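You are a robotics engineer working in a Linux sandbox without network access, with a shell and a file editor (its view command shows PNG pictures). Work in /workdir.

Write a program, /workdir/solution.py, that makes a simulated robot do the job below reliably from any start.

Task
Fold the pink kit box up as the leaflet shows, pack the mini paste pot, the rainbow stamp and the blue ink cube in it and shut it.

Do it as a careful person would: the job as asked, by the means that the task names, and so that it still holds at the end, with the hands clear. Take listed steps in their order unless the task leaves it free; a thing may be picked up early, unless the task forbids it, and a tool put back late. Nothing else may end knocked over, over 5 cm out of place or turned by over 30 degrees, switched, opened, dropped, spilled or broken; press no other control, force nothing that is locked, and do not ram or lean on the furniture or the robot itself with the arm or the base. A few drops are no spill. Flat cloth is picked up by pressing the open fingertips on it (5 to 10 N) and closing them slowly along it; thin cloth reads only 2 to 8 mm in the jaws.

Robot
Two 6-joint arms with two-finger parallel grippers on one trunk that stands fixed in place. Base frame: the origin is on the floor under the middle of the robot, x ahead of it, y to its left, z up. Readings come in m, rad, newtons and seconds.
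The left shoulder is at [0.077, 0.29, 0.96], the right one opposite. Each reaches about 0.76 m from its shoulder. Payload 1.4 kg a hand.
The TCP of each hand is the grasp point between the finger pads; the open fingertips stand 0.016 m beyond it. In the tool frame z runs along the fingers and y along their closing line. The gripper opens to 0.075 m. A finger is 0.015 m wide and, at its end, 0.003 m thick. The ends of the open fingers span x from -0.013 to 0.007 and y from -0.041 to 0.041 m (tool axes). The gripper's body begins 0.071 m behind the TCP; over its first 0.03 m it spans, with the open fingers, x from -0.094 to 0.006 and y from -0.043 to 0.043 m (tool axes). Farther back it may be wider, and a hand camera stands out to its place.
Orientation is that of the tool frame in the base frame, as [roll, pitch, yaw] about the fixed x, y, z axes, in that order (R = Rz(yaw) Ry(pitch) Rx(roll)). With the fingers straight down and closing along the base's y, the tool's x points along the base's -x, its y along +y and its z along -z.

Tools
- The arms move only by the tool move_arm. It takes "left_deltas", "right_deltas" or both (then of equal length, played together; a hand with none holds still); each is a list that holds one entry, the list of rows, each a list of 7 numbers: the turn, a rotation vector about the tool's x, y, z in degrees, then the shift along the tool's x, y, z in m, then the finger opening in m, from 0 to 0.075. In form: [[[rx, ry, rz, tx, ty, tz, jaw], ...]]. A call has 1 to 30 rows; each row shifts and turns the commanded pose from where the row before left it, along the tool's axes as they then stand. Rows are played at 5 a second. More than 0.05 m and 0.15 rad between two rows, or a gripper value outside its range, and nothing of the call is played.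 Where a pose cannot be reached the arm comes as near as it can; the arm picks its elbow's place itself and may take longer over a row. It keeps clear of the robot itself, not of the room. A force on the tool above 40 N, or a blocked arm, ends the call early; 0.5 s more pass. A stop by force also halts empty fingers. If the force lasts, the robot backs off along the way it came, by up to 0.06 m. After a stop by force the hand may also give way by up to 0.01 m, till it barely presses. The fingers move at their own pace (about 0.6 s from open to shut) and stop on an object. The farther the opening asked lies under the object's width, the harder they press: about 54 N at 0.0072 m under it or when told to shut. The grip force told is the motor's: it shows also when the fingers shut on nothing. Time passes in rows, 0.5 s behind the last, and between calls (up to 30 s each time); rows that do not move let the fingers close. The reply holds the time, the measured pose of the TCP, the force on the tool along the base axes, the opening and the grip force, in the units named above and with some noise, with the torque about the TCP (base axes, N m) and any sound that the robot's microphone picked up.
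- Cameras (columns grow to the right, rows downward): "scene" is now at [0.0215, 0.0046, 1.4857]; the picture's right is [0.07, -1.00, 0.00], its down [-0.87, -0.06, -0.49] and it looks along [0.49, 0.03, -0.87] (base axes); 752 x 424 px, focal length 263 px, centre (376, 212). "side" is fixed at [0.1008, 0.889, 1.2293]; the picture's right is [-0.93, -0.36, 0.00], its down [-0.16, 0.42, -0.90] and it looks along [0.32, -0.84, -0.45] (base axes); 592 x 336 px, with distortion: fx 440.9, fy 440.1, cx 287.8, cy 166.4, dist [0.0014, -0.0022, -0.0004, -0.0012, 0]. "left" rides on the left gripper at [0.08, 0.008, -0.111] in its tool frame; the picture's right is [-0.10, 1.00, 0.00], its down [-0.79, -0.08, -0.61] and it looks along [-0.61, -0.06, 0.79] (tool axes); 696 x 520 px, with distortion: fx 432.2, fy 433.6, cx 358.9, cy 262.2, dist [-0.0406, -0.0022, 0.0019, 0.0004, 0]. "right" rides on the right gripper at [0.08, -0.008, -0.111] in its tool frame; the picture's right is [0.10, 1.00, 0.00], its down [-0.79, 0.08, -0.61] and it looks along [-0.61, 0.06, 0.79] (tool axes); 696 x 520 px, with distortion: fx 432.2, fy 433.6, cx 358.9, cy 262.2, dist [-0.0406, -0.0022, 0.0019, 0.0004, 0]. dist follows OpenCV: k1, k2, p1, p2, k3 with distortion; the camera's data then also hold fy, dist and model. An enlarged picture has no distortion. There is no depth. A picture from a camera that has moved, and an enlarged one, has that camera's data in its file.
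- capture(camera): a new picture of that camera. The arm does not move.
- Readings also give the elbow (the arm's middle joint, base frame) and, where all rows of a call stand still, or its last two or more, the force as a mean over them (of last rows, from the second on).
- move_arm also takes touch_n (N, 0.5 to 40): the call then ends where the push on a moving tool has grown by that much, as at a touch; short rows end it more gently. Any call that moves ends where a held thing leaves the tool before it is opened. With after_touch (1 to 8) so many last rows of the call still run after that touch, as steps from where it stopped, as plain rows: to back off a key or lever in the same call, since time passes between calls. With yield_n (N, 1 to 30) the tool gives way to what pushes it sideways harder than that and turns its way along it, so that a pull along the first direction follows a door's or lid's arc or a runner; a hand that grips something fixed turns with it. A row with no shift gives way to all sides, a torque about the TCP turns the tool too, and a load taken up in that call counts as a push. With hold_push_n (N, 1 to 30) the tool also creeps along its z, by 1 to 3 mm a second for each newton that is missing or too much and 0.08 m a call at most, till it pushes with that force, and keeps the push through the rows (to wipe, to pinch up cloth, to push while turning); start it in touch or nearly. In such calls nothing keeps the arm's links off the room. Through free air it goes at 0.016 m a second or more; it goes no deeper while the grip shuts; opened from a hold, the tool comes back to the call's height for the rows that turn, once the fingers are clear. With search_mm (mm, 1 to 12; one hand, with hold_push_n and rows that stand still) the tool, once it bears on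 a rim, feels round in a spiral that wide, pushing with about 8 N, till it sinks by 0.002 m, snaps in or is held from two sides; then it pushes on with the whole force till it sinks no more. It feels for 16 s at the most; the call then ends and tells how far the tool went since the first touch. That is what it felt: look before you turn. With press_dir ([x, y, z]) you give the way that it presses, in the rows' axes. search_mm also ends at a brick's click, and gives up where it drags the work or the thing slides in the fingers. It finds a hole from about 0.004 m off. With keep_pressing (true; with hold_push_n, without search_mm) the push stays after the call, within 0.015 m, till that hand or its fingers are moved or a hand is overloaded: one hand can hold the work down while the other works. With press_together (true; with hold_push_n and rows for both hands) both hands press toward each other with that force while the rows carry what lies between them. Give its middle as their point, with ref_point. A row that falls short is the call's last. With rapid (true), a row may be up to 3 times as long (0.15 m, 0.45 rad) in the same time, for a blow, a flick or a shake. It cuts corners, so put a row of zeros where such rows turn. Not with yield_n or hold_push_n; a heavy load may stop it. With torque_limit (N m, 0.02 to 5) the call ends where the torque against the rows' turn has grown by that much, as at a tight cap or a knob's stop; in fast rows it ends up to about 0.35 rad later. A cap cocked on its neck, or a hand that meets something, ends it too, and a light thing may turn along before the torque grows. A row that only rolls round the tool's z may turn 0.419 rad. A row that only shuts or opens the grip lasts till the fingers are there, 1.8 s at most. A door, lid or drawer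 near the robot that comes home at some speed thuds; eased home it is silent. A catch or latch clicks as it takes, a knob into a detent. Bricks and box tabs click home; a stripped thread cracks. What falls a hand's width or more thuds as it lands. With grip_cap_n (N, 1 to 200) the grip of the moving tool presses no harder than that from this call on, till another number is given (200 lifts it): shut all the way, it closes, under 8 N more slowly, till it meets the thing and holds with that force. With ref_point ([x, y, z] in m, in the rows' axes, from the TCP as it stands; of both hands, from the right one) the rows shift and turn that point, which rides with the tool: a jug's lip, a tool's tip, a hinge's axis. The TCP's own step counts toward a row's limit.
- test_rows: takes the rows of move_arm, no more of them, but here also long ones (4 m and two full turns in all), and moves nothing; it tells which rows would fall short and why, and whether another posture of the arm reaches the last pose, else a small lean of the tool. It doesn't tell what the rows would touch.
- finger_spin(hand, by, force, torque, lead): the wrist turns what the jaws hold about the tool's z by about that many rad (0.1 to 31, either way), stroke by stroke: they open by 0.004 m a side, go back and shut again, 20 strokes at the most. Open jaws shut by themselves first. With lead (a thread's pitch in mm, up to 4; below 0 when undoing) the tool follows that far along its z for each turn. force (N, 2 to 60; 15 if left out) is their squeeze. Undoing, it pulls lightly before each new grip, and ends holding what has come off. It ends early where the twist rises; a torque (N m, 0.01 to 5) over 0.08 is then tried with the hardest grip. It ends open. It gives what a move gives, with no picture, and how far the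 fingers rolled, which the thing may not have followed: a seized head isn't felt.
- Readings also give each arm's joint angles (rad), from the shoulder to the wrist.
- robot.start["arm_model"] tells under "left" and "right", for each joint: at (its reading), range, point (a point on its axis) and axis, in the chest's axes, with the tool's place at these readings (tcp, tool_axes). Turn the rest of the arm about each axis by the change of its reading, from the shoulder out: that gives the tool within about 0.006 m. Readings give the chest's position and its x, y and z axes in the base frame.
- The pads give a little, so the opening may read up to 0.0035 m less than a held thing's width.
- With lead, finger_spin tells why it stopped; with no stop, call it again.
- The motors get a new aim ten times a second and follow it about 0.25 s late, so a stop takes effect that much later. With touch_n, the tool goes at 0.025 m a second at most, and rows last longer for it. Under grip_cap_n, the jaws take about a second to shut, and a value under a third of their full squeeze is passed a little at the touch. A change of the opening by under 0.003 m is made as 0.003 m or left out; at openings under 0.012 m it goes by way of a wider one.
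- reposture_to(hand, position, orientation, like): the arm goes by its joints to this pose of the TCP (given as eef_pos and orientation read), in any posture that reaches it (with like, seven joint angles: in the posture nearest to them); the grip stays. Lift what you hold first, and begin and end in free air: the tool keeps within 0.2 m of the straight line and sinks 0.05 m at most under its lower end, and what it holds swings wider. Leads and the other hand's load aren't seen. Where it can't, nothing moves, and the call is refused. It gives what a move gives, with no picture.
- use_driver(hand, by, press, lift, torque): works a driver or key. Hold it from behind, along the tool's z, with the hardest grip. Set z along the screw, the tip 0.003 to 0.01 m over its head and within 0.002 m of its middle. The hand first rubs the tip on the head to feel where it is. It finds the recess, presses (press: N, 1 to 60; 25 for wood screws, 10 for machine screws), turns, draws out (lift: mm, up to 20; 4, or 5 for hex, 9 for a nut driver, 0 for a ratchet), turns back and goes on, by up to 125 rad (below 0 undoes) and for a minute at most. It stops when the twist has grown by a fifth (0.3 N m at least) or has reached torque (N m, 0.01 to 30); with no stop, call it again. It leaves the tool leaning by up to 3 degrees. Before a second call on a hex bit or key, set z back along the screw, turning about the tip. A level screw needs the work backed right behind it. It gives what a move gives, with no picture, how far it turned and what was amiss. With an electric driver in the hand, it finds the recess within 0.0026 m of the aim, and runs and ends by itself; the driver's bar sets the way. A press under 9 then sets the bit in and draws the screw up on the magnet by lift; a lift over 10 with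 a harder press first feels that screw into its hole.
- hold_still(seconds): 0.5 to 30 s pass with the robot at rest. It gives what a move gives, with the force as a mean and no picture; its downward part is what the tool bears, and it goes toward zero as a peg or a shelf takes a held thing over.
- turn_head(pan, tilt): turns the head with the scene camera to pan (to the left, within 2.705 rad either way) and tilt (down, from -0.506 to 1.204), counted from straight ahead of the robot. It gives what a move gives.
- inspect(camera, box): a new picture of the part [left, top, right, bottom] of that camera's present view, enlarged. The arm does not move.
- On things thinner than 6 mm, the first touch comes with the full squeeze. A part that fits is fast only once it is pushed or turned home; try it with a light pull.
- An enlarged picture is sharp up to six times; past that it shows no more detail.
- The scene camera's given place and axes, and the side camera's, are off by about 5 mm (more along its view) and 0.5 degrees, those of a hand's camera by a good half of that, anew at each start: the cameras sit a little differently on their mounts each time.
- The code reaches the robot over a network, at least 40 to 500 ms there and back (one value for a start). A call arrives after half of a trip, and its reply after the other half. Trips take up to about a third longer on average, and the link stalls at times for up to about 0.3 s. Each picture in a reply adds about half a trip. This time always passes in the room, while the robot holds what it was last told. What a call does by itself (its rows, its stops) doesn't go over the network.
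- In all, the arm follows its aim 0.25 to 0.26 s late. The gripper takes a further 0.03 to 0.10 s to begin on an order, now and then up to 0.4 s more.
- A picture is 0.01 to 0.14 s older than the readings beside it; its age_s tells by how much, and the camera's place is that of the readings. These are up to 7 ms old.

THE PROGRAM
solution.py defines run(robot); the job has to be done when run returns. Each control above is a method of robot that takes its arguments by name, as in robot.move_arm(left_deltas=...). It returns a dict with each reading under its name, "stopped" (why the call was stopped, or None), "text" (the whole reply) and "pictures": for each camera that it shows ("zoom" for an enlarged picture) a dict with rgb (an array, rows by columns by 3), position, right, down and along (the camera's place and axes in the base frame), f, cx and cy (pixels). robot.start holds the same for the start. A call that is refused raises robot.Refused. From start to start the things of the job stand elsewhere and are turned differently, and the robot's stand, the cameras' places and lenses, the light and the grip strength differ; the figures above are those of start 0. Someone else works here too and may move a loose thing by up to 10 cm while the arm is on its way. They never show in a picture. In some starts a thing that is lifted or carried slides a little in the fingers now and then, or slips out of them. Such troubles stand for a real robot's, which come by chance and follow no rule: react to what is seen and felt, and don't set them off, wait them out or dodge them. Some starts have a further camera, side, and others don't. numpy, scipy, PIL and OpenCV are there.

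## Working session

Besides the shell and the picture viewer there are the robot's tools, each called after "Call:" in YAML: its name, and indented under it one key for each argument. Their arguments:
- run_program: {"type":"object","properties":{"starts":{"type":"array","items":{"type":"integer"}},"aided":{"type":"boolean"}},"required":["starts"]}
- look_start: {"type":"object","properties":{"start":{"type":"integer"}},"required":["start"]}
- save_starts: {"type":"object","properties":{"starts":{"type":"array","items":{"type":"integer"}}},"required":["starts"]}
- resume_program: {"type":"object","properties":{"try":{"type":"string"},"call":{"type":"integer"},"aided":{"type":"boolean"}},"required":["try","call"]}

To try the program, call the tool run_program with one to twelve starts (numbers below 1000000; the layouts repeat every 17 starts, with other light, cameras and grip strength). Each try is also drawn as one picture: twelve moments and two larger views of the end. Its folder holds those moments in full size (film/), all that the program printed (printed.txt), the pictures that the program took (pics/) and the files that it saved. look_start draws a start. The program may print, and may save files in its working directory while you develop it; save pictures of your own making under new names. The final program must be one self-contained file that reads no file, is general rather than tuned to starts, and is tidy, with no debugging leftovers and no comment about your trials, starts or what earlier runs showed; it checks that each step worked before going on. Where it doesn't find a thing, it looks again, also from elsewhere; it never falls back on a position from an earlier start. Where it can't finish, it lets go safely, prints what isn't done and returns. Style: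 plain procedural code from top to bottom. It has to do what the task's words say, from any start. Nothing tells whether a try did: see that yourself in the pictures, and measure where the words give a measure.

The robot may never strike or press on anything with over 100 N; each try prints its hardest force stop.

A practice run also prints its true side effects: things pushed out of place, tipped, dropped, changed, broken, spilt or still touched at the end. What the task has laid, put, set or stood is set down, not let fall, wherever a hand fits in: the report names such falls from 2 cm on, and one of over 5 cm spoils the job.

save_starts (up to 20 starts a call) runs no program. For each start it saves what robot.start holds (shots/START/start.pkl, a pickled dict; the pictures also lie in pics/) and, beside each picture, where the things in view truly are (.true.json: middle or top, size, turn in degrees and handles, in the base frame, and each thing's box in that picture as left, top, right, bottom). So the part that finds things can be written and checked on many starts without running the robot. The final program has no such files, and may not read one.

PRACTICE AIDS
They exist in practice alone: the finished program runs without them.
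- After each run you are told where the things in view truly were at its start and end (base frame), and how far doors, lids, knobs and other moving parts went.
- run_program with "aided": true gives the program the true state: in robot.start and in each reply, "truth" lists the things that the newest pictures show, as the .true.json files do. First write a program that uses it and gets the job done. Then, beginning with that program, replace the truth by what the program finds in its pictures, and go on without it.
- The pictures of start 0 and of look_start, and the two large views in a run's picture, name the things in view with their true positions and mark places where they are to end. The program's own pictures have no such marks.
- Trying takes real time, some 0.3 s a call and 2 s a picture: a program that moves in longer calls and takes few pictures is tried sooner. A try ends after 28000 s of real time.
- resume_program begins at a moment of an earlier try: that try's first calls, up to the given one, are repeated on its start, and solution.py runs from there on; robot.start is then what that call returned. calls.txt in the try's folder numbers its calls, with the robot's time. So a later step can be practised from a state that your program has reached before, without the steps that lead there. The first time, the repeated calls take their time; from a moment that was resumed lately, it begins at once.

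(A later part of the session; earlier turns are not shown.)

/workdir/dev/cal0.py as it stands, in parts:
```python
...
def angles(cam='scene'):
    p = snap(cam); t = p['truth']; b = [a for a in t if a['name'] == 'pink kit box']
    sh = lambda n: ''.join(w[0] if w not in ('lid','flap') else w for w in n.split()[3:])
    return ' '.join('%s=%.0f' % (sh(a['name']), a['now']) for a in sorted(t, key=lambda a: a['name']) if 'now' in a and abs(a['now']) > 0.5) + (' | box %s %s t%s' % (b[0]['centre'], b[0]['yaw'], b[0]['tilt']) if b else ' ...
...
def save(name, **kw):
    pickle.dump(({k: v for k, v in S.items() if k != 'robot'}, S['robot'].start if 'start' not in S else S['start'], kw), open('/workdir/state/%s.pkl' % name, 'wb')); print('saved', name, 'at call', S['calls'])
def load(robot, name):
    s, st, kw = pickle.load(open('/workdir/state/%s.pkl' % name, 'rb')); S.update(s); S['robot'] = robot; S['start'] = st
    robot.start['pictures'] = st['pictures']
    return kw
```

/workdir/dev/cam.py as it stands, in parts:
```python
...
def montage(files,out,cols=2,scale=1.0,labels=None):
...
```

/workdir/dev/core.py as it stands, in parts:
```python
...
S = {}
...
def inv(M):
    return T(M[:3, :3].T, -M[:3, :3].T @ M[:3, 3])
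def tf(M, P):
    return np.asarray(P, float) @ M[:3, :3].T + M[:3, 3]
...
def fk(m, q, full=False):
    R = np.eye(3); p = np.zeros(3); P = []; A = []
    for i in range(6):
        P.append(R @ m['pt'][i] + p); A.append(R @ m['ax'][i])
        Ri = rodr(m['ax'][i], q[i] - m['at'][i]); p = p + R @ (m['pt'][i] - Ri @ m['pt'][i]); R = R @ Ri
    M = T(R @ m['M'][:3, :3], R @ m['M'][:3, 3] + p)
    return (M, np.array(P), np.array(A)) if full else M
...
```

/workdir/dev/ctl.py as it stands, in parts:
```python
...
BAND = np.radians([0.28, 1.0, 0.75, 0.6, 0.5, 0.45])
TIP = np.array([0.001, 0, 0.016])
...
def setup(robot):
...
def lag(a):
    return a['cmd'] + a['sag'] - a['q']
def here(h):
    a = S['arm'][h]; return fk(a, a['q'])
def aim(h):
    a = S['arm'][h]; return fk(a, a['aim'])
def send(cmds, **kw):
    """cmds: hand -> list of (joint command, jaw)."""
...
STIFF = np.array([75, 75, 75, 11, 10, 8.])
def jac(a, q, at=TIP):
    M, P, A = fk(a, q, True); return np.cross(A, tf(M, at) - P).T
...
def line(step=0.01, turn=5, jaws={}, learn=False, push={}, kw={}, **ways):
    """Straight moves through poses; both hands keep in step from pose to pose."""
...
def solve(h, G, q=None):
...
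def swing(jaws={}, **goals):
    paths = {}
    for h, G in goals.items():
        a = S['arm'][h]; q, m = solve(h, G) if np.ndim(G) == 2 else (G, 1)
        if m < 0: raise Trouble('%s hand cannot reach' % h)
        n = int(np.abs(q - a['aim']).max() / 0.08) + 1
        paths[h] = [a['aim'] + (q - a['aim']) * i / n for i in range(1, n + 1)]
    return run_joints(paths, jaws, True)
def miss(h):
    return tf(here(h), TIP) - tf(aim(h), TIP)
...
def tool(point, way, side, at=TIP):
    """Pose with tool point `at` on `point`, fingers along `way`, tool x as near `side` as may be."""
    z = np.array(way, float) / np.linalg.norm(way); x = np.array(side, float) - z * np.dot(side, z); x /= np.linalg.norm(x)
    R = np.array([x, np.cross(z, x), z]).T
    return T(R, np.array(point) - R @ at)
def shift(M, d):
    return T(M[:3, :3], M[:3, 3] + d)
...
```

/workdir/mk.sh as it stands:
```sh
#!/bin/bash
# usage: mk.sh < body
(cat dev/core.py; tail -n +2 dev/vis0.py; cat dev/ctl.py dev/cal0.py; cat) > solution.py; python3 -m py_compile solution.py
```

```bash
cd /workdir && cat > dev/fitcol.py <<'E'
import sys,re,collections; sys.path.insert(0,'dev')
from core import *
from scipy.spatial import cKDTree
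exec(open('dev/ctl.py').read())
out,arm=pickle.load(open('runs/023_start15/probe.pkl','rb')); S['arm']=arm
def hull(V,n=7):
    V=np.array(V,float); P=[V[i]+(V[j]-V[i])*t for i in range(len(V)) for j in range(i) for t in np.linspace(0,1,n)]
    return np.array(P)
def body(h,G,jaw):
    q,m=solve(h,G); M,P,A=fk(arm[h],q,True); parts=[]
    for s in(1,-1):
        f=lambda xs,t,z:[(x,s*(jaw/2+y),z) for x in xs for y in(0,t)]
        parts.append(('ftip',tf(G,hull(f((-.004,.006),.003,.016)+f((-.032,.006),.006,-.013))),0))
        parts.append(('fbase',tf(G,hull(f((-.032,.006),.006,-.013)+f((-.095,.006),.022,-.057)+f((-.095,.006),.022,-.071),12)),0))
    parts.append(('plate',tf(G,hull([(x,y,z) for x in(-.094,.006) for y in(-.043,.043) for z in(-.071,-.088)],14)),0))
    parts.append(('motor',tf(G,hull([(-.044,0,-.1),(-.044,0,-.17)],14)),.03))
    parts.append(('cam',tf(G,hull([(x,y,z) for x in(.074,.096) for y in(-.011,.011) for z in(-.109,-.131)],4)),0))
    W=P[5]-A[5]*np.dot(P[5]-P[4],A[5])
    parts.append(('j5',hull([W,P[4]+A[4]*.02],8),.03)); parts.append(('l4',hull([P[4]+A[4]*.02,P[3]],8),.03))
    parts.append(('j4',hull([P[3]-A[3]*.01,P[3]+A[3]*.01],4),.03)); parts.append(('fore',hull([P[3],P[2]],25),.03))
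    return parts
def stop(o):
    m=re.search(r'left hand would fall short.*?row (\d+): the arm would meet the (\w+).*?short by ([\d.]+) m and ([\d.]+)',o[4])
    if not m: return o[2],'free'
    k=int(m[1])-3
    if k<1: return None,None
    return o[2]*k/26-o[2]/np.linalg.norm(o[2])*float(m[3]),m[2]
R=collections.defaultdict(list); D=[]
for o in out:
    d,why=stop(o)
    if d is None: continue
    G=shift(o[1],d)
    if o[0]=='beam' or why=="robot":
        best=min((( np.linalg.norm(np.maximum(0,np.c_[P[:,0]-.15,P[:,2]-.86,.78-P[:,2]]),axis=1).min()-r),n,P[np.linalg.norm(np.maximum(0,np.c_[P[:,0]-.15,P[:,2]-.86,.78-P[:,2]]),axis=1).argmin()].round(3).tolist()) for n,P,r in body('left',G,np.ravel(o[3])[0]))
        R[o[0],why,best[1]].append(best[0]); D.append((why,G,np.ravel(o[3])[0],None,None))
    else:
        a=body('left',G,o[3][0]); b=body('right',o[5],o[3][1])
        best=min((cKDTree(P).query(Q)[0].min()-r-r2,n,n2) for n,P,r in a for n2,Q,r2 in b)
        R[(why,)+tuple(sorted(best[1:]))].append(best[0]); D.append((why,G,o[3][0],o[5],o[3][1]))
for k in sorted(R): print(k,len(R[k]),(np.percentile(R[k],[0,25,50,75,100])*1e3).round())
pickle.dump(D,open('state/coldata.pkl','wb'))
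E
python3 dev/fitcol.py
```

```text
('beam', 'robot', 'cam') 67 [ 0.  6.  9. 15. 26.]
('beam', 'robot', 'fbase') 34 [ 3. 15. 16. 18. 29.]
('beam', 'robot', 'ftip') 8 [11. 13. 14. 16. 37.]
('beam', 'robot', 'j4') 1 [17. 17. 17. 17. 17.]
('beam', 'robot', 'motor') 13 [ 5.  7. 14. 16. 18.]
('beam', 'robot', 'plate') 36 [ 7. 27. 32. 36. 45.]
('free', 'cam', 'cam') 2 [ 2.  4.  6.  8. 11.]
('free', 'cam', 'j5') 1 [1. 1. 1. 1. 1.]
('free', 'cam', 'motor') 2 [-10.  -7.  -5.  -3.  -0.]
('free', 'cam', 'plate') 1 [18. 18. 18. 18. 18.]
('free', 'fbase', 'fbase') 12 [0. 0. 1. 1. 1.]
('free', 'fbase', 'ftip') 13 [ 0.  0.  0.  7. 24.]
('free', 'fbase', 'motor') 12 [-26. -13.  -6.  -4.   0.]
('free', 'fbase', 'plate') 5 [0. 1. 1. 1. 6.]
('free', 'fore', 'fore') 2 [-45. -42. -39. -36. -33.]
('free', 'ftip', 'ftip') 22 [ 0.  0.  1.  4. 24.]
('free', 'motor', 'plate') 2 [-7. -6. -6. -5. -4.]
('free', 'plate', 'plate') 1 [3. 3. 3. 3. 3.]
('other', 'cam', 'cam') 4 [10. 19. 24. 28. 31.]
('other', 'cam', 'fbase') 4 [ 1.  1.  7. 16. 28.]
('other', 'cam', 'j5') 11 [-7. -2.  9. 32. 54.]
('other', 'cam', 'l4') 1 [10. 10. 10. 10. 10.]
('other', 'cam', 'motor') 23 [-28. -19.  -9.  -6.  -1.]
('other', 'cam', 'plate') 4 [ 1.  1.  6. 14. 27.]
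('other', 'fbase', 'fbase') 26 [ 0.  1.  1.  1. 28.]
('other', 'fbase', 'ftip') 2 [0. 1. 1. 1. 2.]
('other', 'fbase', 'j5') 5 [ 1.  8. 10. 17. 20.]
('other', 'fbase', 'l4') 1 [24. 24. 24. 24. 24.]
('other', 'fbase', 'motor') 36 [-29. -14.  -6.  -3.  43.]
('other', 'fbase', 'plate') 40 [ 0.  1.  3. 20. 42.]
('other', 'ftip', 'ftip') 2 [1. 2. 4. 6. 7.]
('other', 'j4', 'j5') 3 [18. 20. 21. 24. 27.]
('other', 'j4', 'plate') 1 [30. 30. 30. 30. 30.]
('other', 'j5', 'j5') 4 [16. 27. 31. 37. 49.]
('other', 'j5', 'l4') 1 [43. 43. 43. 43. 43.]
('other', 'j5', 'motor') 1 [16. 16. 16. 16. 16.]
('other', 'j5', 'plate') 5 [-1. 11. 15. 28. 47.]
('other', 'motor', 'plate') 7 [-20. -19. -10.  -2.  24.]
('other', 'plate', 'plate') 18 [ 1.  1.  5. 20. 47.]
```

```bash
cd /workdir && cat > /tmp/f2.py <<'E'
import sys; sys.path.insert(0,'dev')
from core import *
D=[d for d in pickle.load(open('state/coldata.pkl','rb')) if d[0]=='robot']
G=np.array([d[1] for d in D]); J=np.array([d[2] for d in D])
def seg(a,b,n=6): return a+(b-a)*np.linspace(0,1,n)[:,None]
def model(x,jaw):
    A=np.array; P=[];R=[];N=[]
    def add(p,r,n): p=np.atleast_2d(p); P.append(p); R.extend([r]*len(p)); N.extend([n]*len(p))
    for s in(1,-1):
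        g=jaw/2
        add(seg(A([.003,s*g,.013]),A([.003,s*(g+x[0]),-.06])),x[1],'f1'); add(seg(A([0,s*g,.013]),A([x[2],s*(g+x[0]),-.06])),x[1],'f2')
        add(seg(A([x[3],s*x[5],x[6]]),A([x[4],s*x[5],x[6]])),x[7],'plate')
    add(seg(A([-.044,0,-.1]),A([-.044,0,-.18])),x[8],'motor')
    add(A([x[9],.008,x[10]]),x[11],'cam')
    return np.vstack(P),np.array(R),N
def res(x,nm=False):
    o=[];n=[]; Ms={j:model(x,j) for j in set(J)}
    for g,j in zip(G,J):
        P,R,N=Ms[j]; P=tf(g,P); d=np.linalg.norm(np.maximum(0,np.c_[P[:,0]-.15,P[:,2]-x[12],x[13]-P[:,2]]),axis=1)-R; o.append(d.min()); n.append(N[d.argmin()])
    return (np.array(o),np.array(n)) if nm else np.array(o)
x0=np.array([.015,.018,-.085,-.08,-.005,.04,-.085,.035,.045,.085,-.12,.028,.86,.78])
o=least_squares(lambda x:np.r_[res(x),(x-x0)*.1],x0,loss='soft_l1',f_scale=.002); print(o.x)
e,n=res(o.x,True)
for k in set(n): print(k,(n==k).sum(),(np.percentile(e[n==k],[0,10,50,90,100])*1e3).round(1))
E
python3 /tmp/f2.py
```

```text
[ 0.0218  0.0192 -0.0917 -0.0847 -0.0034  0.0525 -0.0571  0.0279  0.0436  0.0884 -0.122   0.0283  0.8498  0.7992]
cam 49 [-4.7 -2.4  0.1  2.   4.7]
f1 18 [-1.6 -1.3  0.4  1.2  2.8]
motor 14 [-3.9 -2.5  0.1  1.6 10.8]
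f2 8 [-3.3 -2.1 -0.2  1.8  3. ]
plate 70 [-3.7 -1.6 -0.2  2.5  8.2]
```

```bash
cd /workdir && sed -i 's/J=np.array(\[d\[2\] for d in D\])/J=np.array([.075 for d in D])/; s/x0=np.array(\[.015,.018,-.085,-.08,-.005,.04,-.085,.035/x0=np.array([.015,.018,-.085,-.085,-.003,.03,-.08,.025/' /tmp/f2.py && python3 /tmp/f2.py
```

```text
[ 0.0227  0.0189 -0.0903 -0.085  -0.003   0.0299 -0.0799  0.0249  0.0433  0.0896 -0.1223  0.0273  0.8504  0.7976]
f1 69 [-3.8 -1.5 -0.2  1.3  2.6]
motor 14 [-3.8 -2.2  0.1  1.7 11.1]
f2 27 [-3.1 -1.2  0.2  2.5  3.5]
plate 1 [-0. -0. -0. -0. -0.]
cam 48 [-4.9 -2.1  0.2  2.2  5.1]
```

```bash
cd /workdir && cat >> dev/ctl.py <<'E'
def hand_balls(jaw):
    t = np.linspace(0, 1, 5)[:, None]; g = jaw / 2; out = []
    for s in (1, -1):
        for x in (0.003, -0.09):
            out.append((1 - t) * [min(x, 0) * 0.03 + max(x, 0), s * g, 0.013, 0.004] + t * [x, s * (g + 0.022), -0.06, 0.004])
        out.append((1 - t) * [-0.085, s * 0.034, -0.08, 0.01] + t * [-0.003, s * 0.034, -0.08, 0.01])
    return np.vstack(out + [(1 - t) * [-0.044, 0, -0.1, 0.029] + t * [-0.044, 0, -0.19, 0.029], [[0.0895, 0, -0.122, 0.015]]])
def beam_gap(G, jaw):
    b = hand_balls(jaw); P = tf(G, b[:, :3])
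    return (np.linalg.norm(np.maximum(0, np.c_[P[:, 0] - 0.15, P[:, 2] - 0.85, 0.798 - P[:, 2]]), axis=1) - b[:, 3]).min() - 0.015
def grip(**jaws):
    return send({h: [(S['arm'][h]['cmd'], j)] for h, j in jaws.items()})
E
./mk.sh <<'E'
def rep(B, h, at=TIP, tag=''):
    print(tag, (tf(inv(B) @ here(h), at) * 1e3).round(1), np.degrees(S['arm'][h]['q']-S['arm'][h]['aim']).round(1), angles())
def run(robot):
    B = load(robot, 's15slid')['B']; R = B[:3, :3]; h = 'left'
    Gh = tool(tf(B, [0.0, -0.06, 0]), R @ [0.2, 0.5, -0.85], R @ [-0.2, -0.5, 0])
    line(left=shift(aim('left'), [0, 0.05, 0.05]), jaws={'right': 0.0, 'left': 0.0}); grip(left=0, right=0)
    P = lambda x, z, l=0.1: tool(tf(B, [x, 0.04, z]), R @ [l, 0, -1], R @ Y)
    A = lambda t, r=0.044: P(-0.081 - r * np.cos(np.radians(t)) - 0.002 * np.sin(np.radians(t)), r * np.sin(np.radians(t)), 0.1 + min(0.3, t / 100))
    swing(right=shift(Gh, [0, 0, .04]), left=P(-0.12, 0.03))
    line(right=Gh, step=0.005); line(right=Gh, push={'right': [0, 0, -8]})
    line(left=[P(-0.14, 0.01), P(-0.14, -0.006)], step=0.004); rep(B, h)
    line(left=P(-0.135, -0.006), step=0.003, push={h: [2.5, 0, 0]}); rep(B, h)
    line(left=[P(-0.134, 0.002, 0.12), P(-0.131, 0.008, 0.2)], step=0.002, push={h: [2.5, 0, 0]}); rep(B, h)
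    line(left=A(25), step=0.003, push={h: [1, 0, 0]}); rep(B, h, tag=25)
    save('s15wedge', B=B)
    last = 25
    for t in (45, 70, 90, 110, 130, 150):
        line(left=[A(u) for u in np.linspace(last, t, 8)], step=0.004); rep(B, h, tag=t)
        last = max(15, t - 70)
        line(left=[A(u) for u in np.linspace(t, last, 8)], step=0.008); rep(B, h, tag='back')
    robot.hold_still(seconds=20); print(angles())
E
```

```text
(no output)
```

Call:
resume_program:
  try: "017_start15"
  call: 52
  aided: true

```text
start 15: the program ran to its end; ended at 203 s after 39 calls; force stops 0; side effects: kit box is still touched; picture: runs/024_start15/film.png
truly, at the start (base frame, m): pink kit box middle [0.423, 0.161, 0.739], turned -2.0 degrees; mini paste pot middle [0.526, -0.204, 0.752], turned -79.0 degrees; pink kit box inside top [0.423, 0.162, 0.74], turned -2.0 degrees; rainbow stamp middle [0.582, -0.141, 0.747], turned 49.0 degrees; blue ink cube middle [0.287, -0.193, 0.748], turned -24.0 degrees; pink kit box left side middle [0.316, 0.166, 0.739], turned to -0.0 degrees (shut 90.0, open 0.0); black project board middle [0.428, 0.172, 0.734], turned -92.0 degrees; pink kit box left front ear middle [0.311, 0.054, 0.739], turned to -0.0 degrees (shut 90.0, open 0.0); pink kit box left back ear middle [0.321, 0.275, 0.739], turned to 0.0 degrees (shut 90.0, open 0.0); pink kit box front wall middle [0.418, 0.05, 0.739], turned to -0.0 degrees (shut 90.0, open 0.0); pink kit box back wall middle [0.427, 0.272, 0.739], turned to -0.0 degrees (shut 90.0, open 0.0); pink kit box wall top middle [0.417, 0.022, 0.739], turned to -0.0 degrees (shut 90.0, open 0.0); pink kit box right side middle [0.53, 0.156, 0.739], turned to -0.0 degrees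 (shut 90.0, open 0.0); pink kit box inner wall middle [0.415, -0.006, 0.739], turned to -0.0 degrees (shut 90.0, open 0.0); pink kit box right front ear middle [0.525, 0.045, 0.739], turned to -0.0 degrees (shut 90.0, open 0.0); pink kit box right back ear middle [0.534, 0.266, 0.739], turned to 0.0 degrees (shut 90.0, open 0.0)
truly, at the end (base frame, m): pink kit box middle [0.372, 0.166, 0.739], turned -2.0 degrees; mini paste pot middle [0.526, -0.204, 0.752], turned -79.0 degrees; pink kit box inside top [0.372, 0.167, 0.74], turned -2.0 degrees; rainbow stamp middle [0.582, -0.141, 0.747], turned 49.0 degrees; blue ink cube middle [0.287, -0.193, 0.748], turned -24.0 degrees; pink kit box front wall middle [0.368, 0.056, 0.739], turned to 0.0 degrees (shut 90.0, open 0.0); pink kit box left side middle [0.265, 0.17, 0.739], turned to 0.0 degrees (shut 90.0, open 0.0); pink kit box wall top middle [0.367, 0.027, 0.739], turned to 0.0 degrees (shut 90.0, open 0.0); pink kit box left back ear middle [0.27, 0.28, 0.739], turned to 0.0 degrees (shut 90.0, open 0.0); black project board middle [0.428, 0.172, 0.734], turned -92.0 degrees; pink kit box inner wall middle [0.366, -0.001, 0.739], turned to -0.0 degrees (shut 90.0, open 0.0); pink kit box left front ear middle [0.261, 0.059, 0.739], turned to 0.0 degrees (shut 90.0, open 0.0); pink kit box right front ear middle [0.475, 0.051, 0.739], turned to 0.0 degrees (shut 90.0, open 0.0); pink kit box right side middle [0.479, 0.162, 0.739], turned to 0.1 degrees (shut 90.0, open 0.0); pink kit box back wall middle [0.377, 0.277, 0.739], turned to 0.0 degrees (shut 90.0, open 0.0); pink kit box left lid wing middle [0.283, 0.391, 0.739], turned to 0.0 degrees (shut 90.0, open 0.0)
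truly, parts that move: pink kit box left side turns from 90 (shut) to 0 (open) degrees: -0 at the start, -0 to 13.1 on the way, 0 at the end; pink kit box left front ear turns from 90 (shut) to 0 (open) degrees: -0 at the start, -0 to -0 on the way, 0 at the end; pink kit box left back ear turns from 90 (shut) to 0 (open) degrees: 0 at the start, 0 to 0 on the way, 0 at the end; pink kit box front wall turns from 90 (shut) to 0 (open) degrees: -0 at the start, -0 to -0 on the way, 0 at the end; pink kit box back wall turns from 90 (shut) to 0 (open) degrees: -0 at the start, -0 to -0 on the way, 0 at the end; pink kit box wall top turns from 90 (shut) to 0 (open) degrees: -0 at the start, -0 to -0 on the way, 0 at the end; pink kit box right side turns from 90 (shut) to 0 (open) degrees: -0 at the start, -0 to 0.1 on the way, 0.1 at the end; pink kit box inner wall turns from 90 (shut) to 0 (open) degrees: -0 at the start, -0 to -0 on the way, -0 at the end
 [-142.2   41.5   -7.3] [ 0.2  0.4  0.2 -0.1  0.1  0.2]  | box [0.371, 0.165, 0.739] -2.0 t0
 [-133.3   40.7   -5.7] [-0.2  0.  -0.1  0.   0.2 -0.7]  | box [0.371, 0.165, 0.739] -2.0 t0
 [-131.5   40.8    6.9] [-0.2  0.2  0.2 -0.4 -0.2 -0.1] ls=13 | box [0.371, 0.165, 0.739] -2.0 t0
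25 [-116.8   38.8   20.3] [-0.1 -0.1  0.  -1.1  0.8 -0. ]  | box [0.372, 0.165, 0.739] -2.0 t0
saved s15wedge at call 65
45 [-114.8   42.1   30.2] [-0.3  0.   0.2  0.2 -0.2 -0.1]  | box [0.372, 0.165, 0.739] -2.0 t0
back [-125.7   42.8    9.8] [-0.4  0.   0.6 -0.5 -0.2 -0.2]  | box [0.372, 0.165, 0.739] -2.0 t0
70 [-99.6  40.1  39.9] [ 0.2  0.2  0.2 -0.2 -0.1  0. ]  | box [0.372, 0.165, 0.739] -2.0 t0
back [-125.5   40.7   10.2] [ 0.1  0.4 -0.   0.2 -0.1 -0.1]  | box [0.372, 0.165, 0.739] -2.0 t0
90 [-84.2  42.9  40.8] [-0.5  0.6  0.3 -0.5 -0.3 -0.5]  | box [0.372, 0.165, 0.739] -2.0 t0
back [-124.6   42.3   11.4] [-0.5  0.8  0.5 -1.  -0.4 -0.3]  | box [0.372, 0.166, 0.739] -2.0 t0
110 [-69.   41.9  39.2] [-0.3  0.3  0.3 -0.3 -0.1 -0.2]  | box [0.372, 0.166, 0.739] -2.0 t0
back [-116.8   42.4   25.7] [-0.5  0.5  0.4 -0.8 -0.2 -0.2]  | box [0.372, 0.166, 0.739] -2.0 t0
130 [-55.2  42.7  31.6] [-0.5  0.4  0.1 -0.  -0.3 -0.6]  | box [0.372, 0.166, 0.739] -2.0 t0
back [-103.2   41.1   38. ] [-0.6  0.   0.  -0.3 -0.2 -0.5]  | box [0.372, 0.166, 0.739] -2.0 t0
150 [-44.2  42.2  18.5] [-0.6  0.8 -0.  -0.3 -0.5 -0.6]  | box [0.372, 0.166, 0.739] -2.0 t0
back [-90.6  43.7  41.6] [-0.7  0.3  0.2 -0.2 -0.1 -0.7]  | box [0.372, 0.166, 0.739] -2.0 t0
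 | box [0.372, 0.166, 0.739] -2.0 t0
```

```bash
cd /workdir && ./mk.sh <<'E'
def rep(B, h, at=TIP, tag=''):
    print(tag, (tf(inv(B) @ here(h), at) * 1e3).round(1), np.degrees(S['arm'][h]['q']-S['arm'][h]['aim']).round(1), angles().split('|')[0])
def run(robot):
    B = load(robot, 's15wedge')['B']; R = B[:3, :3]; h = 'left'
    P = lambda x, z, l=0.1: tool(tf(B, [x, 0.04, z]), R @ [l, 0, -1], R @ Y)
    def A(t):
        r = np.radians(t); d = min(0.006 + t * 0.0002, 0.016); l = 0.1 + min(0.25, t / 150)
        if t < 70: return P(-0.081 - 0.052 * np.cos(r) - 0.002 + d * l, 0.052 * np.sin(r) - d, l)
        return P(-0.081 - 0.036 * np.cos(r) - 0.002, 0.036 * np.sin(r), l)
    line(left=[P(-0.14, 0.02), P(-0.14, -0.006)], step=0.004)
    line(left=A(0), step=0.003, push={h: [2.5, 0, 0]})
    line(left=[A(t) for t in (5, 10, 15, 20, 25)], step=0.002, push={h: [2.5, 0, 0]}); rep(B, h, tag=25)
    last = 25
    for t in (45, 70, 90, 110, 130, 150):
        line(left=[A(u) for u in np.linspace(last, t, 8)], step=0.004, push={h: [1, 0, 0]}); rep(B, h, tag=t)
        last = max(15, t - 70)
        line(left=[A(u) for u in np.linspace(t, last, 8)], step=0.008); rep(B, h, tag='back %d' % last)
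    line(left=shift(aim(h), [-0.01, 0, 0.05]), step=0.008); print(angles())
    robot.hold_still(seconds=20); print(angles())
E
```

```text
(no output)
```

Call:
resume_program:
  try: "024_start15"
  call: 65
  aided: true

```text
start 15: the program ran to its end; ended at 215 s after 32 calls; force stops 0; side effects: kit box is still touched; picture: runs/025_start15/film.png
truly, at the start (base frame, m): pink kit box middle [0.423, 0.161, 0.739], turned -2.0 degrees; mini paste pot middle [0.526, -0.204, 0.752], turned -79.0 degrees; pink kit box inside top [0.423, 0.162, 0.74], turned -2.0 degrees; rainbow stamp middle [0.582, -0.141, 0.747], turned 49.0 degrees; blue ink cube middle [0.287, -0.193, 0.748], turned -24.0 degrees; pink kit box left side middle [0.316, 0.166, 0.739], turned to -0.0 degrees (shut 90.0, open 0.0); black project board middle [0.428, 0.172, 0.734], turned -92.0 degrees; pink kit box left front ear middle [0.311, 0.054, 0.739], turned to -0.0 degrees (shut 90.0, open 0.0); pink kit box left back ear middle [0.321, 0.275, 0.739], turned to 0.0 degrees (shut 90.0, open 0.0); pink kit box front wall middle [0.418, 0.05, 0.739], turned to -0.0 degrees (shut 90.0, open 0.0); pink kit box back wall middle [0.427, 0.272, 0.739], turned to -0.0 degrees (shut 90.0, open 0.0); pink kit box wall top middle [0.417, 0.022, 0.739], turned to -0.0 degrees (shut 90.0, open 0.0); pink kit box right side middle [0.53, 0.156, 0.739], turned to -0.0 degrees (shut 90.0, open 0.0); pink kit box inner wall middle [0.415, -0.006, 0.739], turned to -0.0 degrees (shut 90.0, open 0.0); pink kit box right front ear middle [0.525, 0.045, 0.739], turned to -0.0 degrees (shut 90.0, open 0.0); pink kit box right back ear middle [0.534, 0.266, 0.739], turned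 to 0.0 degrees (shut 90.0, open 0.0)
truly, at the end (base frame, m): pink kit box middle [0.373, 0.167, 0.739], turned -2.0 degrees; mini paste pot middle [0.526, -0.204, 0.752], turned -79.0 degrees; pink kit box inside top [0.373, 0.168, 0.74], turned -2.0 degrees; rainbow stamp middle [0.582, -0.141, 0.747], turned 49.0 degrees; blue ink cube middle [0.287, -0.193, 0.748], turned -24.0 degrees; pink kit box front wall middle [0.368, 0.056, 0.739], turned to 0.0 degrees (shut 90.0, open 0.0); pink kit box wall top middle [0.367, 0.028, 0.739], turned to 0.0 degrees (shut 90.0, open 0.0); black project board middle [0.428, 0.172, 0.734], turned -92.0 degrees; pink kit box inner wall middle [0.366, 0.0, 0.739], turned to -0.0 degrees (shut 90.0, open 0.0); pink kit box left side middle [0.266, 0.171, 0.739], turned to 0.8 degrees (shut 90.0, open 0.0); pink kit box left front ear middle [0.262, 0.06, 0.739], turned to 0.0 degrees (shut 90.0, open 0.0); pink kit box right front ear middle [0.475, 0.051, 0.739], turned to 0.0 degrees (shut 90.0, open 0.0); pink kit box left back ear middle [0.271, 0.281, 0.739], turned to 0.0 degrees (shut 90.0, open 0.0); pink kit box right side middle [0.48, 0.162, 0.739], turned to 0.1 degrees (shut 90.0, open 0.0); pink kit box back wall middle [0.378, 0.277, 0.739], turned to 0.0 degrees (shut 90.0, open 0.0); pink kit box right back ear middle [0.484, 0.272, 0.739], turned to 0.0 degrees (shut 90.0, open 0.0)
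truly, parts that move: pink kit box left side turns from 90 (shut) to 0 (open) degrees: -0 at the start, -0 to 15.4 on the way, 0.8 at the end; pink kit box left front ear turns from 90 (shut) to 0 (open) degrees: -0 at the start, -0 to -0 on the way, 0 at the end; pink kit box left back ear turns from 90 (shut) to 0 (open) degrees: 0 at the start, 0 to 0 on the way, 0 at the end; pink kit box front wall turns from 90 (shut) to 0 (open) degrees: -0 at the start, -0 to -0 on the way, 0 at the end; pink kit box back wall turns from 90 (shut) to 0 (open) degrees: -0 at the start, -0 to -0 on the way, 0 at the end; pink kit box wall top turns from 90 (shut) to 0 (open) degrees: -0 at the start, -0 to -0 on the way, 0 at the end; pink kit box right side turns from 90 (shut) to 0 (open) degrees: -0 at the start, -0 to 0.1 on the way, 0.1 at the end; pink kit box inner wall turns from 90 (shut) to 0 (open) degrees: -0 at the start, -0 to -0 on the way, -0 at the end
25 [-130.6   40.1    7.8] [ 0.2  0.6  0.4 -0.7 -0.5  0.2] ls=15 
45 [-110.4   37.2   24.1] [ 0.3 -0.2 -0.2 -0.6  0.7  0.1] ls=1 
back 15 [-131.8   43.2    2.8] [-0.8  0.4  0.2 -0.2 -0.2 -0.4] ls=1 
70 [-91.3  37.7  35.9] [ 0.1 -0.3  0.  -0.8  0.4 -0.3] ls=1 
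back 15 [-134.1   41.9    2.4] [ 0.   0.5  0.2 -0.1 -0.1  0.2] ls=1 
90 [-79.7  39.5  35.3] [-0.1  0.5  0.  -1.1  0.3 -0.6] ls=1 
back 20 [-132.    42.2    6.1] [-0.   0.3  0.3 -0.1 -0.1 -0.4] ls=1 
110 [-66.3  39.1  33.9] [-0.1  0.5 -0.2 -1.1  0.5 -0.2] ls=1 
back 40 [-119.3   42.2   17.6] [-0.1  0.5  0.1 -0.1  0.1  0.2] ls=1 
130 [-55.2  38.6  28.1] [-0.1  0.3 -0.  -1.3  0.4 -0.4] ls=1 
back 60 [-104.3   41.3   27.4] [-0.1  0.3  0.3 -0.4 -0.  -0. ] ls=1 
150 [-46.1  38.8  19.2] [-0.1  0.3 -0.4 -0.9  0.5 -0.4] ls=1 
back 80 [-90.3  39.7  35. ] [ 0.4  0.1  0.1 -0.1  0.3  0.5] ls=1 
ls=1 | box [0.373, 0.166, 0.739] -2.0 t0
ls=1 | box [0.373, 0.167, 0.739] -2.0 t0
```

```bash
cd /workdir && cat >> dev/ctl.py <<'E'
def force(h, at=TIP):
    """Force that the hand exerts, judged by how far the joints lag behind their command."""
    a = S['arm'][h]; t = STIFF * (lag(a) - (a['up'] + a['down']) / 2 - a.get('s', 0) * (a['up'] - a['down']) / 2); w = 1 / (STIFF * BAND)
    return np.linalg.lstsq(jac(a, a['q'], at).T * w[:, None], t * w, rcond=None)[0]
E
./mk.sh <<'E'
def rep(B, h, at=TIP, tag=''):
    print(tag, (tf(inv(B) @ here(h), at) * 1e3).round(1), (miss(h) * 1e3).round(1), force(h).round(1), angles().split('|')[0])
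def run(robot):
    B = load(robot, 's15wedge')['B']; R = B[:3, :3]; h = 'left'
    line(right=aim('right'), push={'right': [0, 0, -15]})
    P = lambda x, z, l=0.1: tool(tf(B, [x, 0.04, z]), R @ [l, 0, -1], R @ Y)
    def A(t):
        r = np.radians(t); d = min(0.007 + t * 0.0002, 0.018); l = 0.1 + min(0.25, t / 100)
        if t < 70: return P(-0.081 - 0.052 * np.cos(r) - 0.002 + d * l, 0.052 * np.sin(r) - d, l)
        return P(-0.081 - 0.036 * np.cos(r) - 0.002, 0.036 * np.sin(r), l)
    line(left=[P(-0.14, 0.02), P(-0.14, -0.007)], step=0.004)
    line(left=A(0), step=0.003, push={h: [2, 0, 0]})
    line(left=[A(0)] * 3, push={h: [6, 0, 0]}); rep(B, h, tag=0)
    for t in (10, 20, 30, 40):
        line(left=[A(t - 5), A(t)], step=0.002, push={h: [6 - max(0, t - 20) * 0.1, 0, min(2, t / 10)]}); rep(B, h, tag=t)
    last = 40
    for t in (55, 70, 90, 110, 130, 150):
        r = np.radians(t)
        line(left=[A(u) for u in np.linspace(last, t, 8)], step=0.004, push={h: [3 * np.sin(r), 0, 3 * np.cos(r)]}); rep(B, h, tag=t)
        last = max(20, t - 70)
        line(left=[A(u) for u in np.linspace(t, last, 8)], step=0.008); rep(B, h, tag='back %d' % last)
    line(left=shift(aim(h), [-0.01, 0, 0.05]), step=0.008); print(angles())
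    robot.hold_still(seconds=20); print(angles())
E
```

```text
(no output)
```

Call:
resume_program:
  try: "024_start15"
  call: 65
  aided: true

```text
start 15: the program ran to its end; ended at 222 s after 41 calls; force stops 0; side effects: kit box is still touched; picture: runs/026_start15/film.png
truly, at the start (base frame, m): pink kit box middle [0.423, 0.161, 0.739], turned -2.0 degrees; mini paste pot middle [0.526, -0.204, 0.752], turned -79.0 degrees; pink kit box inside top [0.423, 0.162, 0.74], turned -2.0 degrees; rainbow stamp middle [0.582, -0.141, 0.747], turned 49.0 degrees; blue ink cube middle [0.287, -0.193, 0.748], turned -24.0 degrees; pink kit box left side middle [0.316, 0.166, 0.739], turned to -0.0 degrees (shut 90.0, open 0.0); black project board middle [0.428, 0.172, 0.734], turned -92.0 degrees; pink kit box left front ear middle [0.311, 0.054, 0.739], turned to -0.0 degrees (shut 90.0, open 0.0); pink kit box left back ear middle [0.321, 0.275, 0.739], turned to 0.0 degrees (shut 90.0, open 0.0); pink kit box front wall middle [0.418, 0.05, 0.739], turned to -0.0 degrees (shut 90.0, open 0.0); pink kit box back wall middle [0.427, 0.272, 0.739], turned to -0.0 degrees (shut 90.0, open 0.0); pink kit box wall top middle [0.417, 0.022, 0.739], turned to -0.0 degrees (shut 90.0, open 0.0); pink kit box right side middle [0.53, 0.156, 0.739], turned to -0.0 degrees (shut 90.0, open 0.0); pink kit box inner wall middle [0.415, -0.006, 0.739], turned to -0.0 degrees (shut 90.0, open 0.0); pink kit box right front ear middle [0.525, 0.045, 0.739], turned to -0.0 degrees (shut 90.0, open 0.0); pink kit box right back ear middle [0.534, 0.266, 0.739], turned to 0.0 degrees (shut 90.0, open 0.0)
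truly, at the end (base frame, m): pink kit box middle [0.388, 0.166, 0.739], turned -9.0 degrees; mini paste pot middle [0.526, -0.203, 0.752], turned -79.0 degrees; pink kit box inside top [0.388, 0.168, 0.74], turned -9.0 degrees; rainbow stamp middle [0.583, -0.141, 0.747], turned 49.0 degrees; pink kit box front wall middle [0.37, 0.057, 0.739], turned to 0.0 degrees (shut 90.0, open 0.0); pink kit box wall top middle [0.366, 0.029, 0.739], turned to 0.0 degrees (shut 90.0, open 0.0); black project board middle [0.429, 0.172, 0.734], turned -92.0 degrees; pink kit box left side middle [0.284, 0.183, 0.748], turned to 20.5 degrees (shut 90.0, open 0.0); pink kit box inner wall middle [0.361, 0.002, 0.739], turned to -0.0 degrees (shut 90.0, open 0.0); pink kit box left front ear middle [0.267, 0.073, 0.748], turned to 0.0 degrees (shut 90.0, open 0.0); pink kit box right front ear middle [0.476, 0.039, 0.739], turned to 0.0 degrees (shut 90.0, open 0.0); pink kit box left back ear middle [0.302, 0.292, 0.748], turned to 0.0 degrees (shut 90.0, open 0.0); pink kit box right side middle [0.494, 0.149, 0.739], turned to 0.1 degrees (shut 90.0, open 0.0); pink kit box back wall middle [0.406, 0.276, 0.739], turned to 0.0 degrees (shut 90.0, open 0.0); pink kit box right back ear middle [0.511, 0.258, 0.739], turned to 0.0 degrees (shut 90.0, open 0.0); pink kit box left lid wing middle [0.327, 0.401, 0.739], turned to 0.0 degrees (shut 90.0, open 0.0)
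truly, parts that move: pink kit box left side turns from 90 (shut) to 0 (open) degrees: -0 at the start, -0 to 40 on the way, 20.5 at the end; pink kit box left front ear turns from 90 (shut) to 0 (open) degrees: -0 at the start, -0 to -0 on the way, 0 at the end; pink kit box left back ear turns from 90 (shut) to 0 (open) degrees: 0 at the start, 0 to 0 on the way, 0 at the end; pink kit box front wall turns from 90 (shut) to 0 (open) degrees: -0 at the start, -0 to -0 on the way, 0 at the end; pink kit box back wall turns from 90 (shut) to 0 (open) degrees: -0 at the start, -0 to -0 on the way, 0 at the end; pink kit box wall top turns from 90 (shut) to 0 (open) degrees: -0 at the start, -0 to -0 on the way, 0 at the end; pink kit box right side turns from 90 (shut) to 0 (open) degrees: -0 at the start, -0 to 0.1 on the way, 0.1 at the end; pink kit box inner wall turns from 90 (shut) to 0 (open) degrees: -0 at the start, -0 to -0 on the way, -0 at the end
0 [-132.4   40.8   -7.5] [ 2.   0.8 -0.5] [ 5.  -0.8  3.3]  
10 [-130.2   41.9   -1.1] [ 2.3  1.8 -1.1] [ 2.7 -1.5 10.3] ls=7 
20 [-128.3   42.1    5.9] [ 0.3  2.1 -0.9] [ 3.7 -1.1  7.7] ls=14 
30 [-126.5   42.3   11.5] [-2.9  2.4 -1.5] [ 5.8  0.4 -0.1] ls=21 
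40 [-123.9   42.2   16.2] [-6.2  2.4 -2.2] [ 5.9  0.4 -0.5] ls=27 
55 [-121.9   42.7   19.8] [-15.3   3.3  -4.8] [ 6.3  1.1 -1.4] ls=31 
back 20 [-130.3   43.3    5.8] [-1.7  3.4 -1. ] [-2.6 -1.5  7.5] ls=13 
70 [-117.9   44.4   26.6] [-22.4   5.2  -7.2] [ 8.   1.  -2.2] ls=39 
back 20 [-129.2   43.6    5.9] [-0.5  3.6 -0.9] [-4.1 -2.5 12.3] ls=17 
90 [-116.    43.8   25.6] [-32.8   4.9 -10.4] [10.4  2.1 -6.3] ls=40 
back 20 [-128.    42.3    6.4] [ 0.7  2.3 -0.3] [-2.7 -2.2  8.6] ls=19 
110 [-113.4   46.2   19. ] [-42.5   7.6 -14.8] [9.1 1.2 0.7] ls=33 
back 40 [-118.4   44.    16.4] [-0.7  4.  -2. ] [-4.2 -2.4 10.8] ls=24 
130 [-108.4   53.4   10.6] [-48.   15.1 -16.9] [ 7.8 -0.3  3.2] ls=16 
back 60 [-101.1   41.5   26. ] [ 1.7  1.5 -1.1] [-3.3 -1.6  7.9] ls=20 
150 [-48.   39.6  17. ] [ 3.8 -0.5 -1. ] [-2.7 -1.5  7.6] ls=20 
back 80 [-87.8  40.5  37.2] [1.4 0.4 1.7] [-0.8 -0.8  2.7] ls=20 
ls=20 | box [0.388, 0.166, 0.739] -9.0 t0
ls=20 | box [0.388, 0.166, 0.739] -9.0 t0
```

```bash
cd /workdir
cat > dev/geo.py <<'E'
# ---- geometry of arms, hands and box ------------------------------------------
WRIST = np.array([-0.044, 0, -0.166])
def arm_angles(m, G):
    """Plain geometric angles that put the tool at the poses G, and the arm's joint centres."""
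    W = G[..., :3, :3] @ WRIST + G[..., :3, 3]; x, z = G[..., :3, 0], G[..., :3, 2]
    psi = np.arctan2(W[..., 1] - m['pt'][0][1], W[..., 0] - m['pt'][0][0]); o = 0 * psi
    u = np.stack([np.cos(psi), np.sin(psi), o], -1); n = np.cross(Z, u)
    gam = np.arctan2((z * u).sum(-1), z[..., 2]) % (2 * np.pi) - np.pi / 2
    e = np.cos(gam)[..., None] * u - np.sin(gam)[..., None] * Z; a5 = np.cross(e, n)
    shoulder = np.r_[m['pt'][0][:2], m['pt'][1][2]] + 0.02 * u; J4 = W - 0.0742 * e; d = J4 - shoulder
    L1, L2 = np.linalg.norm(np.diff(m['pt'][1:4], axis=0), axis=1); D = np.linalg.norm(d, axis=-1)
    dip = np.arctan2(-d[..., 2], (d * u).sum(-1))
    al = dip - np.arccos(np.clip((L1 ** 2 + D ** 2 - L2 ** 2) / (2 * L1 * D), -1, 1)); be = dip + np.arccos(np.clip((L2 ** 2 + D ** 2 - L1 ** 2) / (2 * L2 * D), -1, 1))
    elbow = shoulder + L1 * (np.cos(al)[..., None] * u - np.sin(al)[..., None] * Z)
    ang = np.stack([psi, al, be - al, gam - be, np.arcsin(np.clip((z * n).sum(-1), -1, 1)), np.arctan2((x * np.cross(z, a5)).sum(-1), (x * a5).sum(-1))], -1)
    return ang, np.stack([shoulder, elbow, J4, J4 - 0.06 * a5, W - 0.06 * a5, W], -2), np.stack([Z + 0 * u, n, n, n, a5, z], -2)
def quick_ik(h, G):
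    """Joint angles for many poses at once, their least distance from a joint limit, and the joint centres."""
    m = S['arm'][h]['nom']
    if 'zero' not in m:
        ang, _, axes = arm_angles(m, m['M']); m['sign'] = np.sign((axes * m['ax']).sum(1)); m['zero'] = m['at'] - m['sign'] * ang
    ang, centres, _ = arm_angles(m, G); mid = m['rng'].mean(1)
    q = (m['sign'] * ang + m['zero'] - mid + np.pi) % (2 * np.pi) - np.pi + mid
    room = np.minimum(q - m['rng'][:, 0], m['rng'][:, 1] - q); room[..., 2] = np.minimum(room[..., 2], ang[..., 2] - 0.3); room[..., 4] -= 0.15
    return q, room.min(-1), centres
E
cat > /tmp/t.py <<'E'
import sys; sys.path.insert(0,'dev')
from core import *
for f in('ctl','geo'): exec(open(f'dev/{f}.py').read())
class Rb: start=pickle.load(open('shots/15/start.pkl','rb'))
setup(Rb); rng=np.random.default_rng(0)
for h in H:
    a=S['arm'][h]; Q=rng.uniform([-1,0,.6,-1.4,.4,-2],[1,1.5,2.5,1.4,2.7,2],(2000,6)); G=np.array([fk(a,q) for q in Q])
    t=time.time(); q,m,c=quick_ik(h,G); print(time.time()-t)
    e=np.abs(q-Q).max(1); print(np.percentile(e,[50,90,99]), a['nom']['sign'], np.degrees(a['nom']['zero']))
    M,P,A=fk(a,Q[0],True); print(c[0],P[4],A[4],sep='\n')
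E
python3 /tmp/t.py; python3 - <<'E'
import cv2,glob
fs=sorted(glob.glob('/workdir/runs/026_start15/film/*')); print(fs[-3:])
E
```

```text
0.0017943382263183594
[0.0004 0.001  0.002 ] [-1.  1.  1.  1.  1. -1.] [ -0.0038  89.9964  13.7437 -13.7413  90.003  179.9948]
[[0.0793 0.2946 0.96  ]
 [0.1792 0.2666 1.2028]
 [0.3606 0.2157 1.3705]
 [0.4163 0.2001 1.3865]
 [0.3972 0.2054 1.458 ]
 [0.3415 0.2211 1.442 ]]
[0.3049 0.2312 1.4312]
[-0.9275  0.2606 -0.2679]
0.0016388893127441406
[0.0011 0.002  0.0032] [ 1.  1.  1.  1. -1.  1.] [ -0.0058  90.0087  13.7432 -13.7462  90.004  179.9959]
[[ 0.08   -0.3004  0.96  ]
 [ 0.2738 -0.3039  1.1392]
 [ 0.5184 -0.3084  1.0778]
 [ 0.4691 -0.3075  1.0436]
 [ 0.5115 -0.3083  0.9827]
 [ 0.5607 -0.3092  1.0169]]
[ 0.593  -0.3098  1.0398]
[-0.8208  0.0152 -0.571 ]
['/workdir/runs/026_start15/film/09_198s.png', '/workdir/runs/026_start15/film/10_222s.png', '/workdir/runs/026_start15/film/11_222s.png']
```

```bash
cd /workdir && python3 - <<'E'
import sys; sys.path.insert(0,'dev')
import cam
cam.montage([f'shots/{s}/pics/000_scene.png' for s in (1,3,4,6,11,13)],'/tmp/a.png',2,1.0,labels=['1','3','4','6','11','13'])
E
```

```text
(no output)
```

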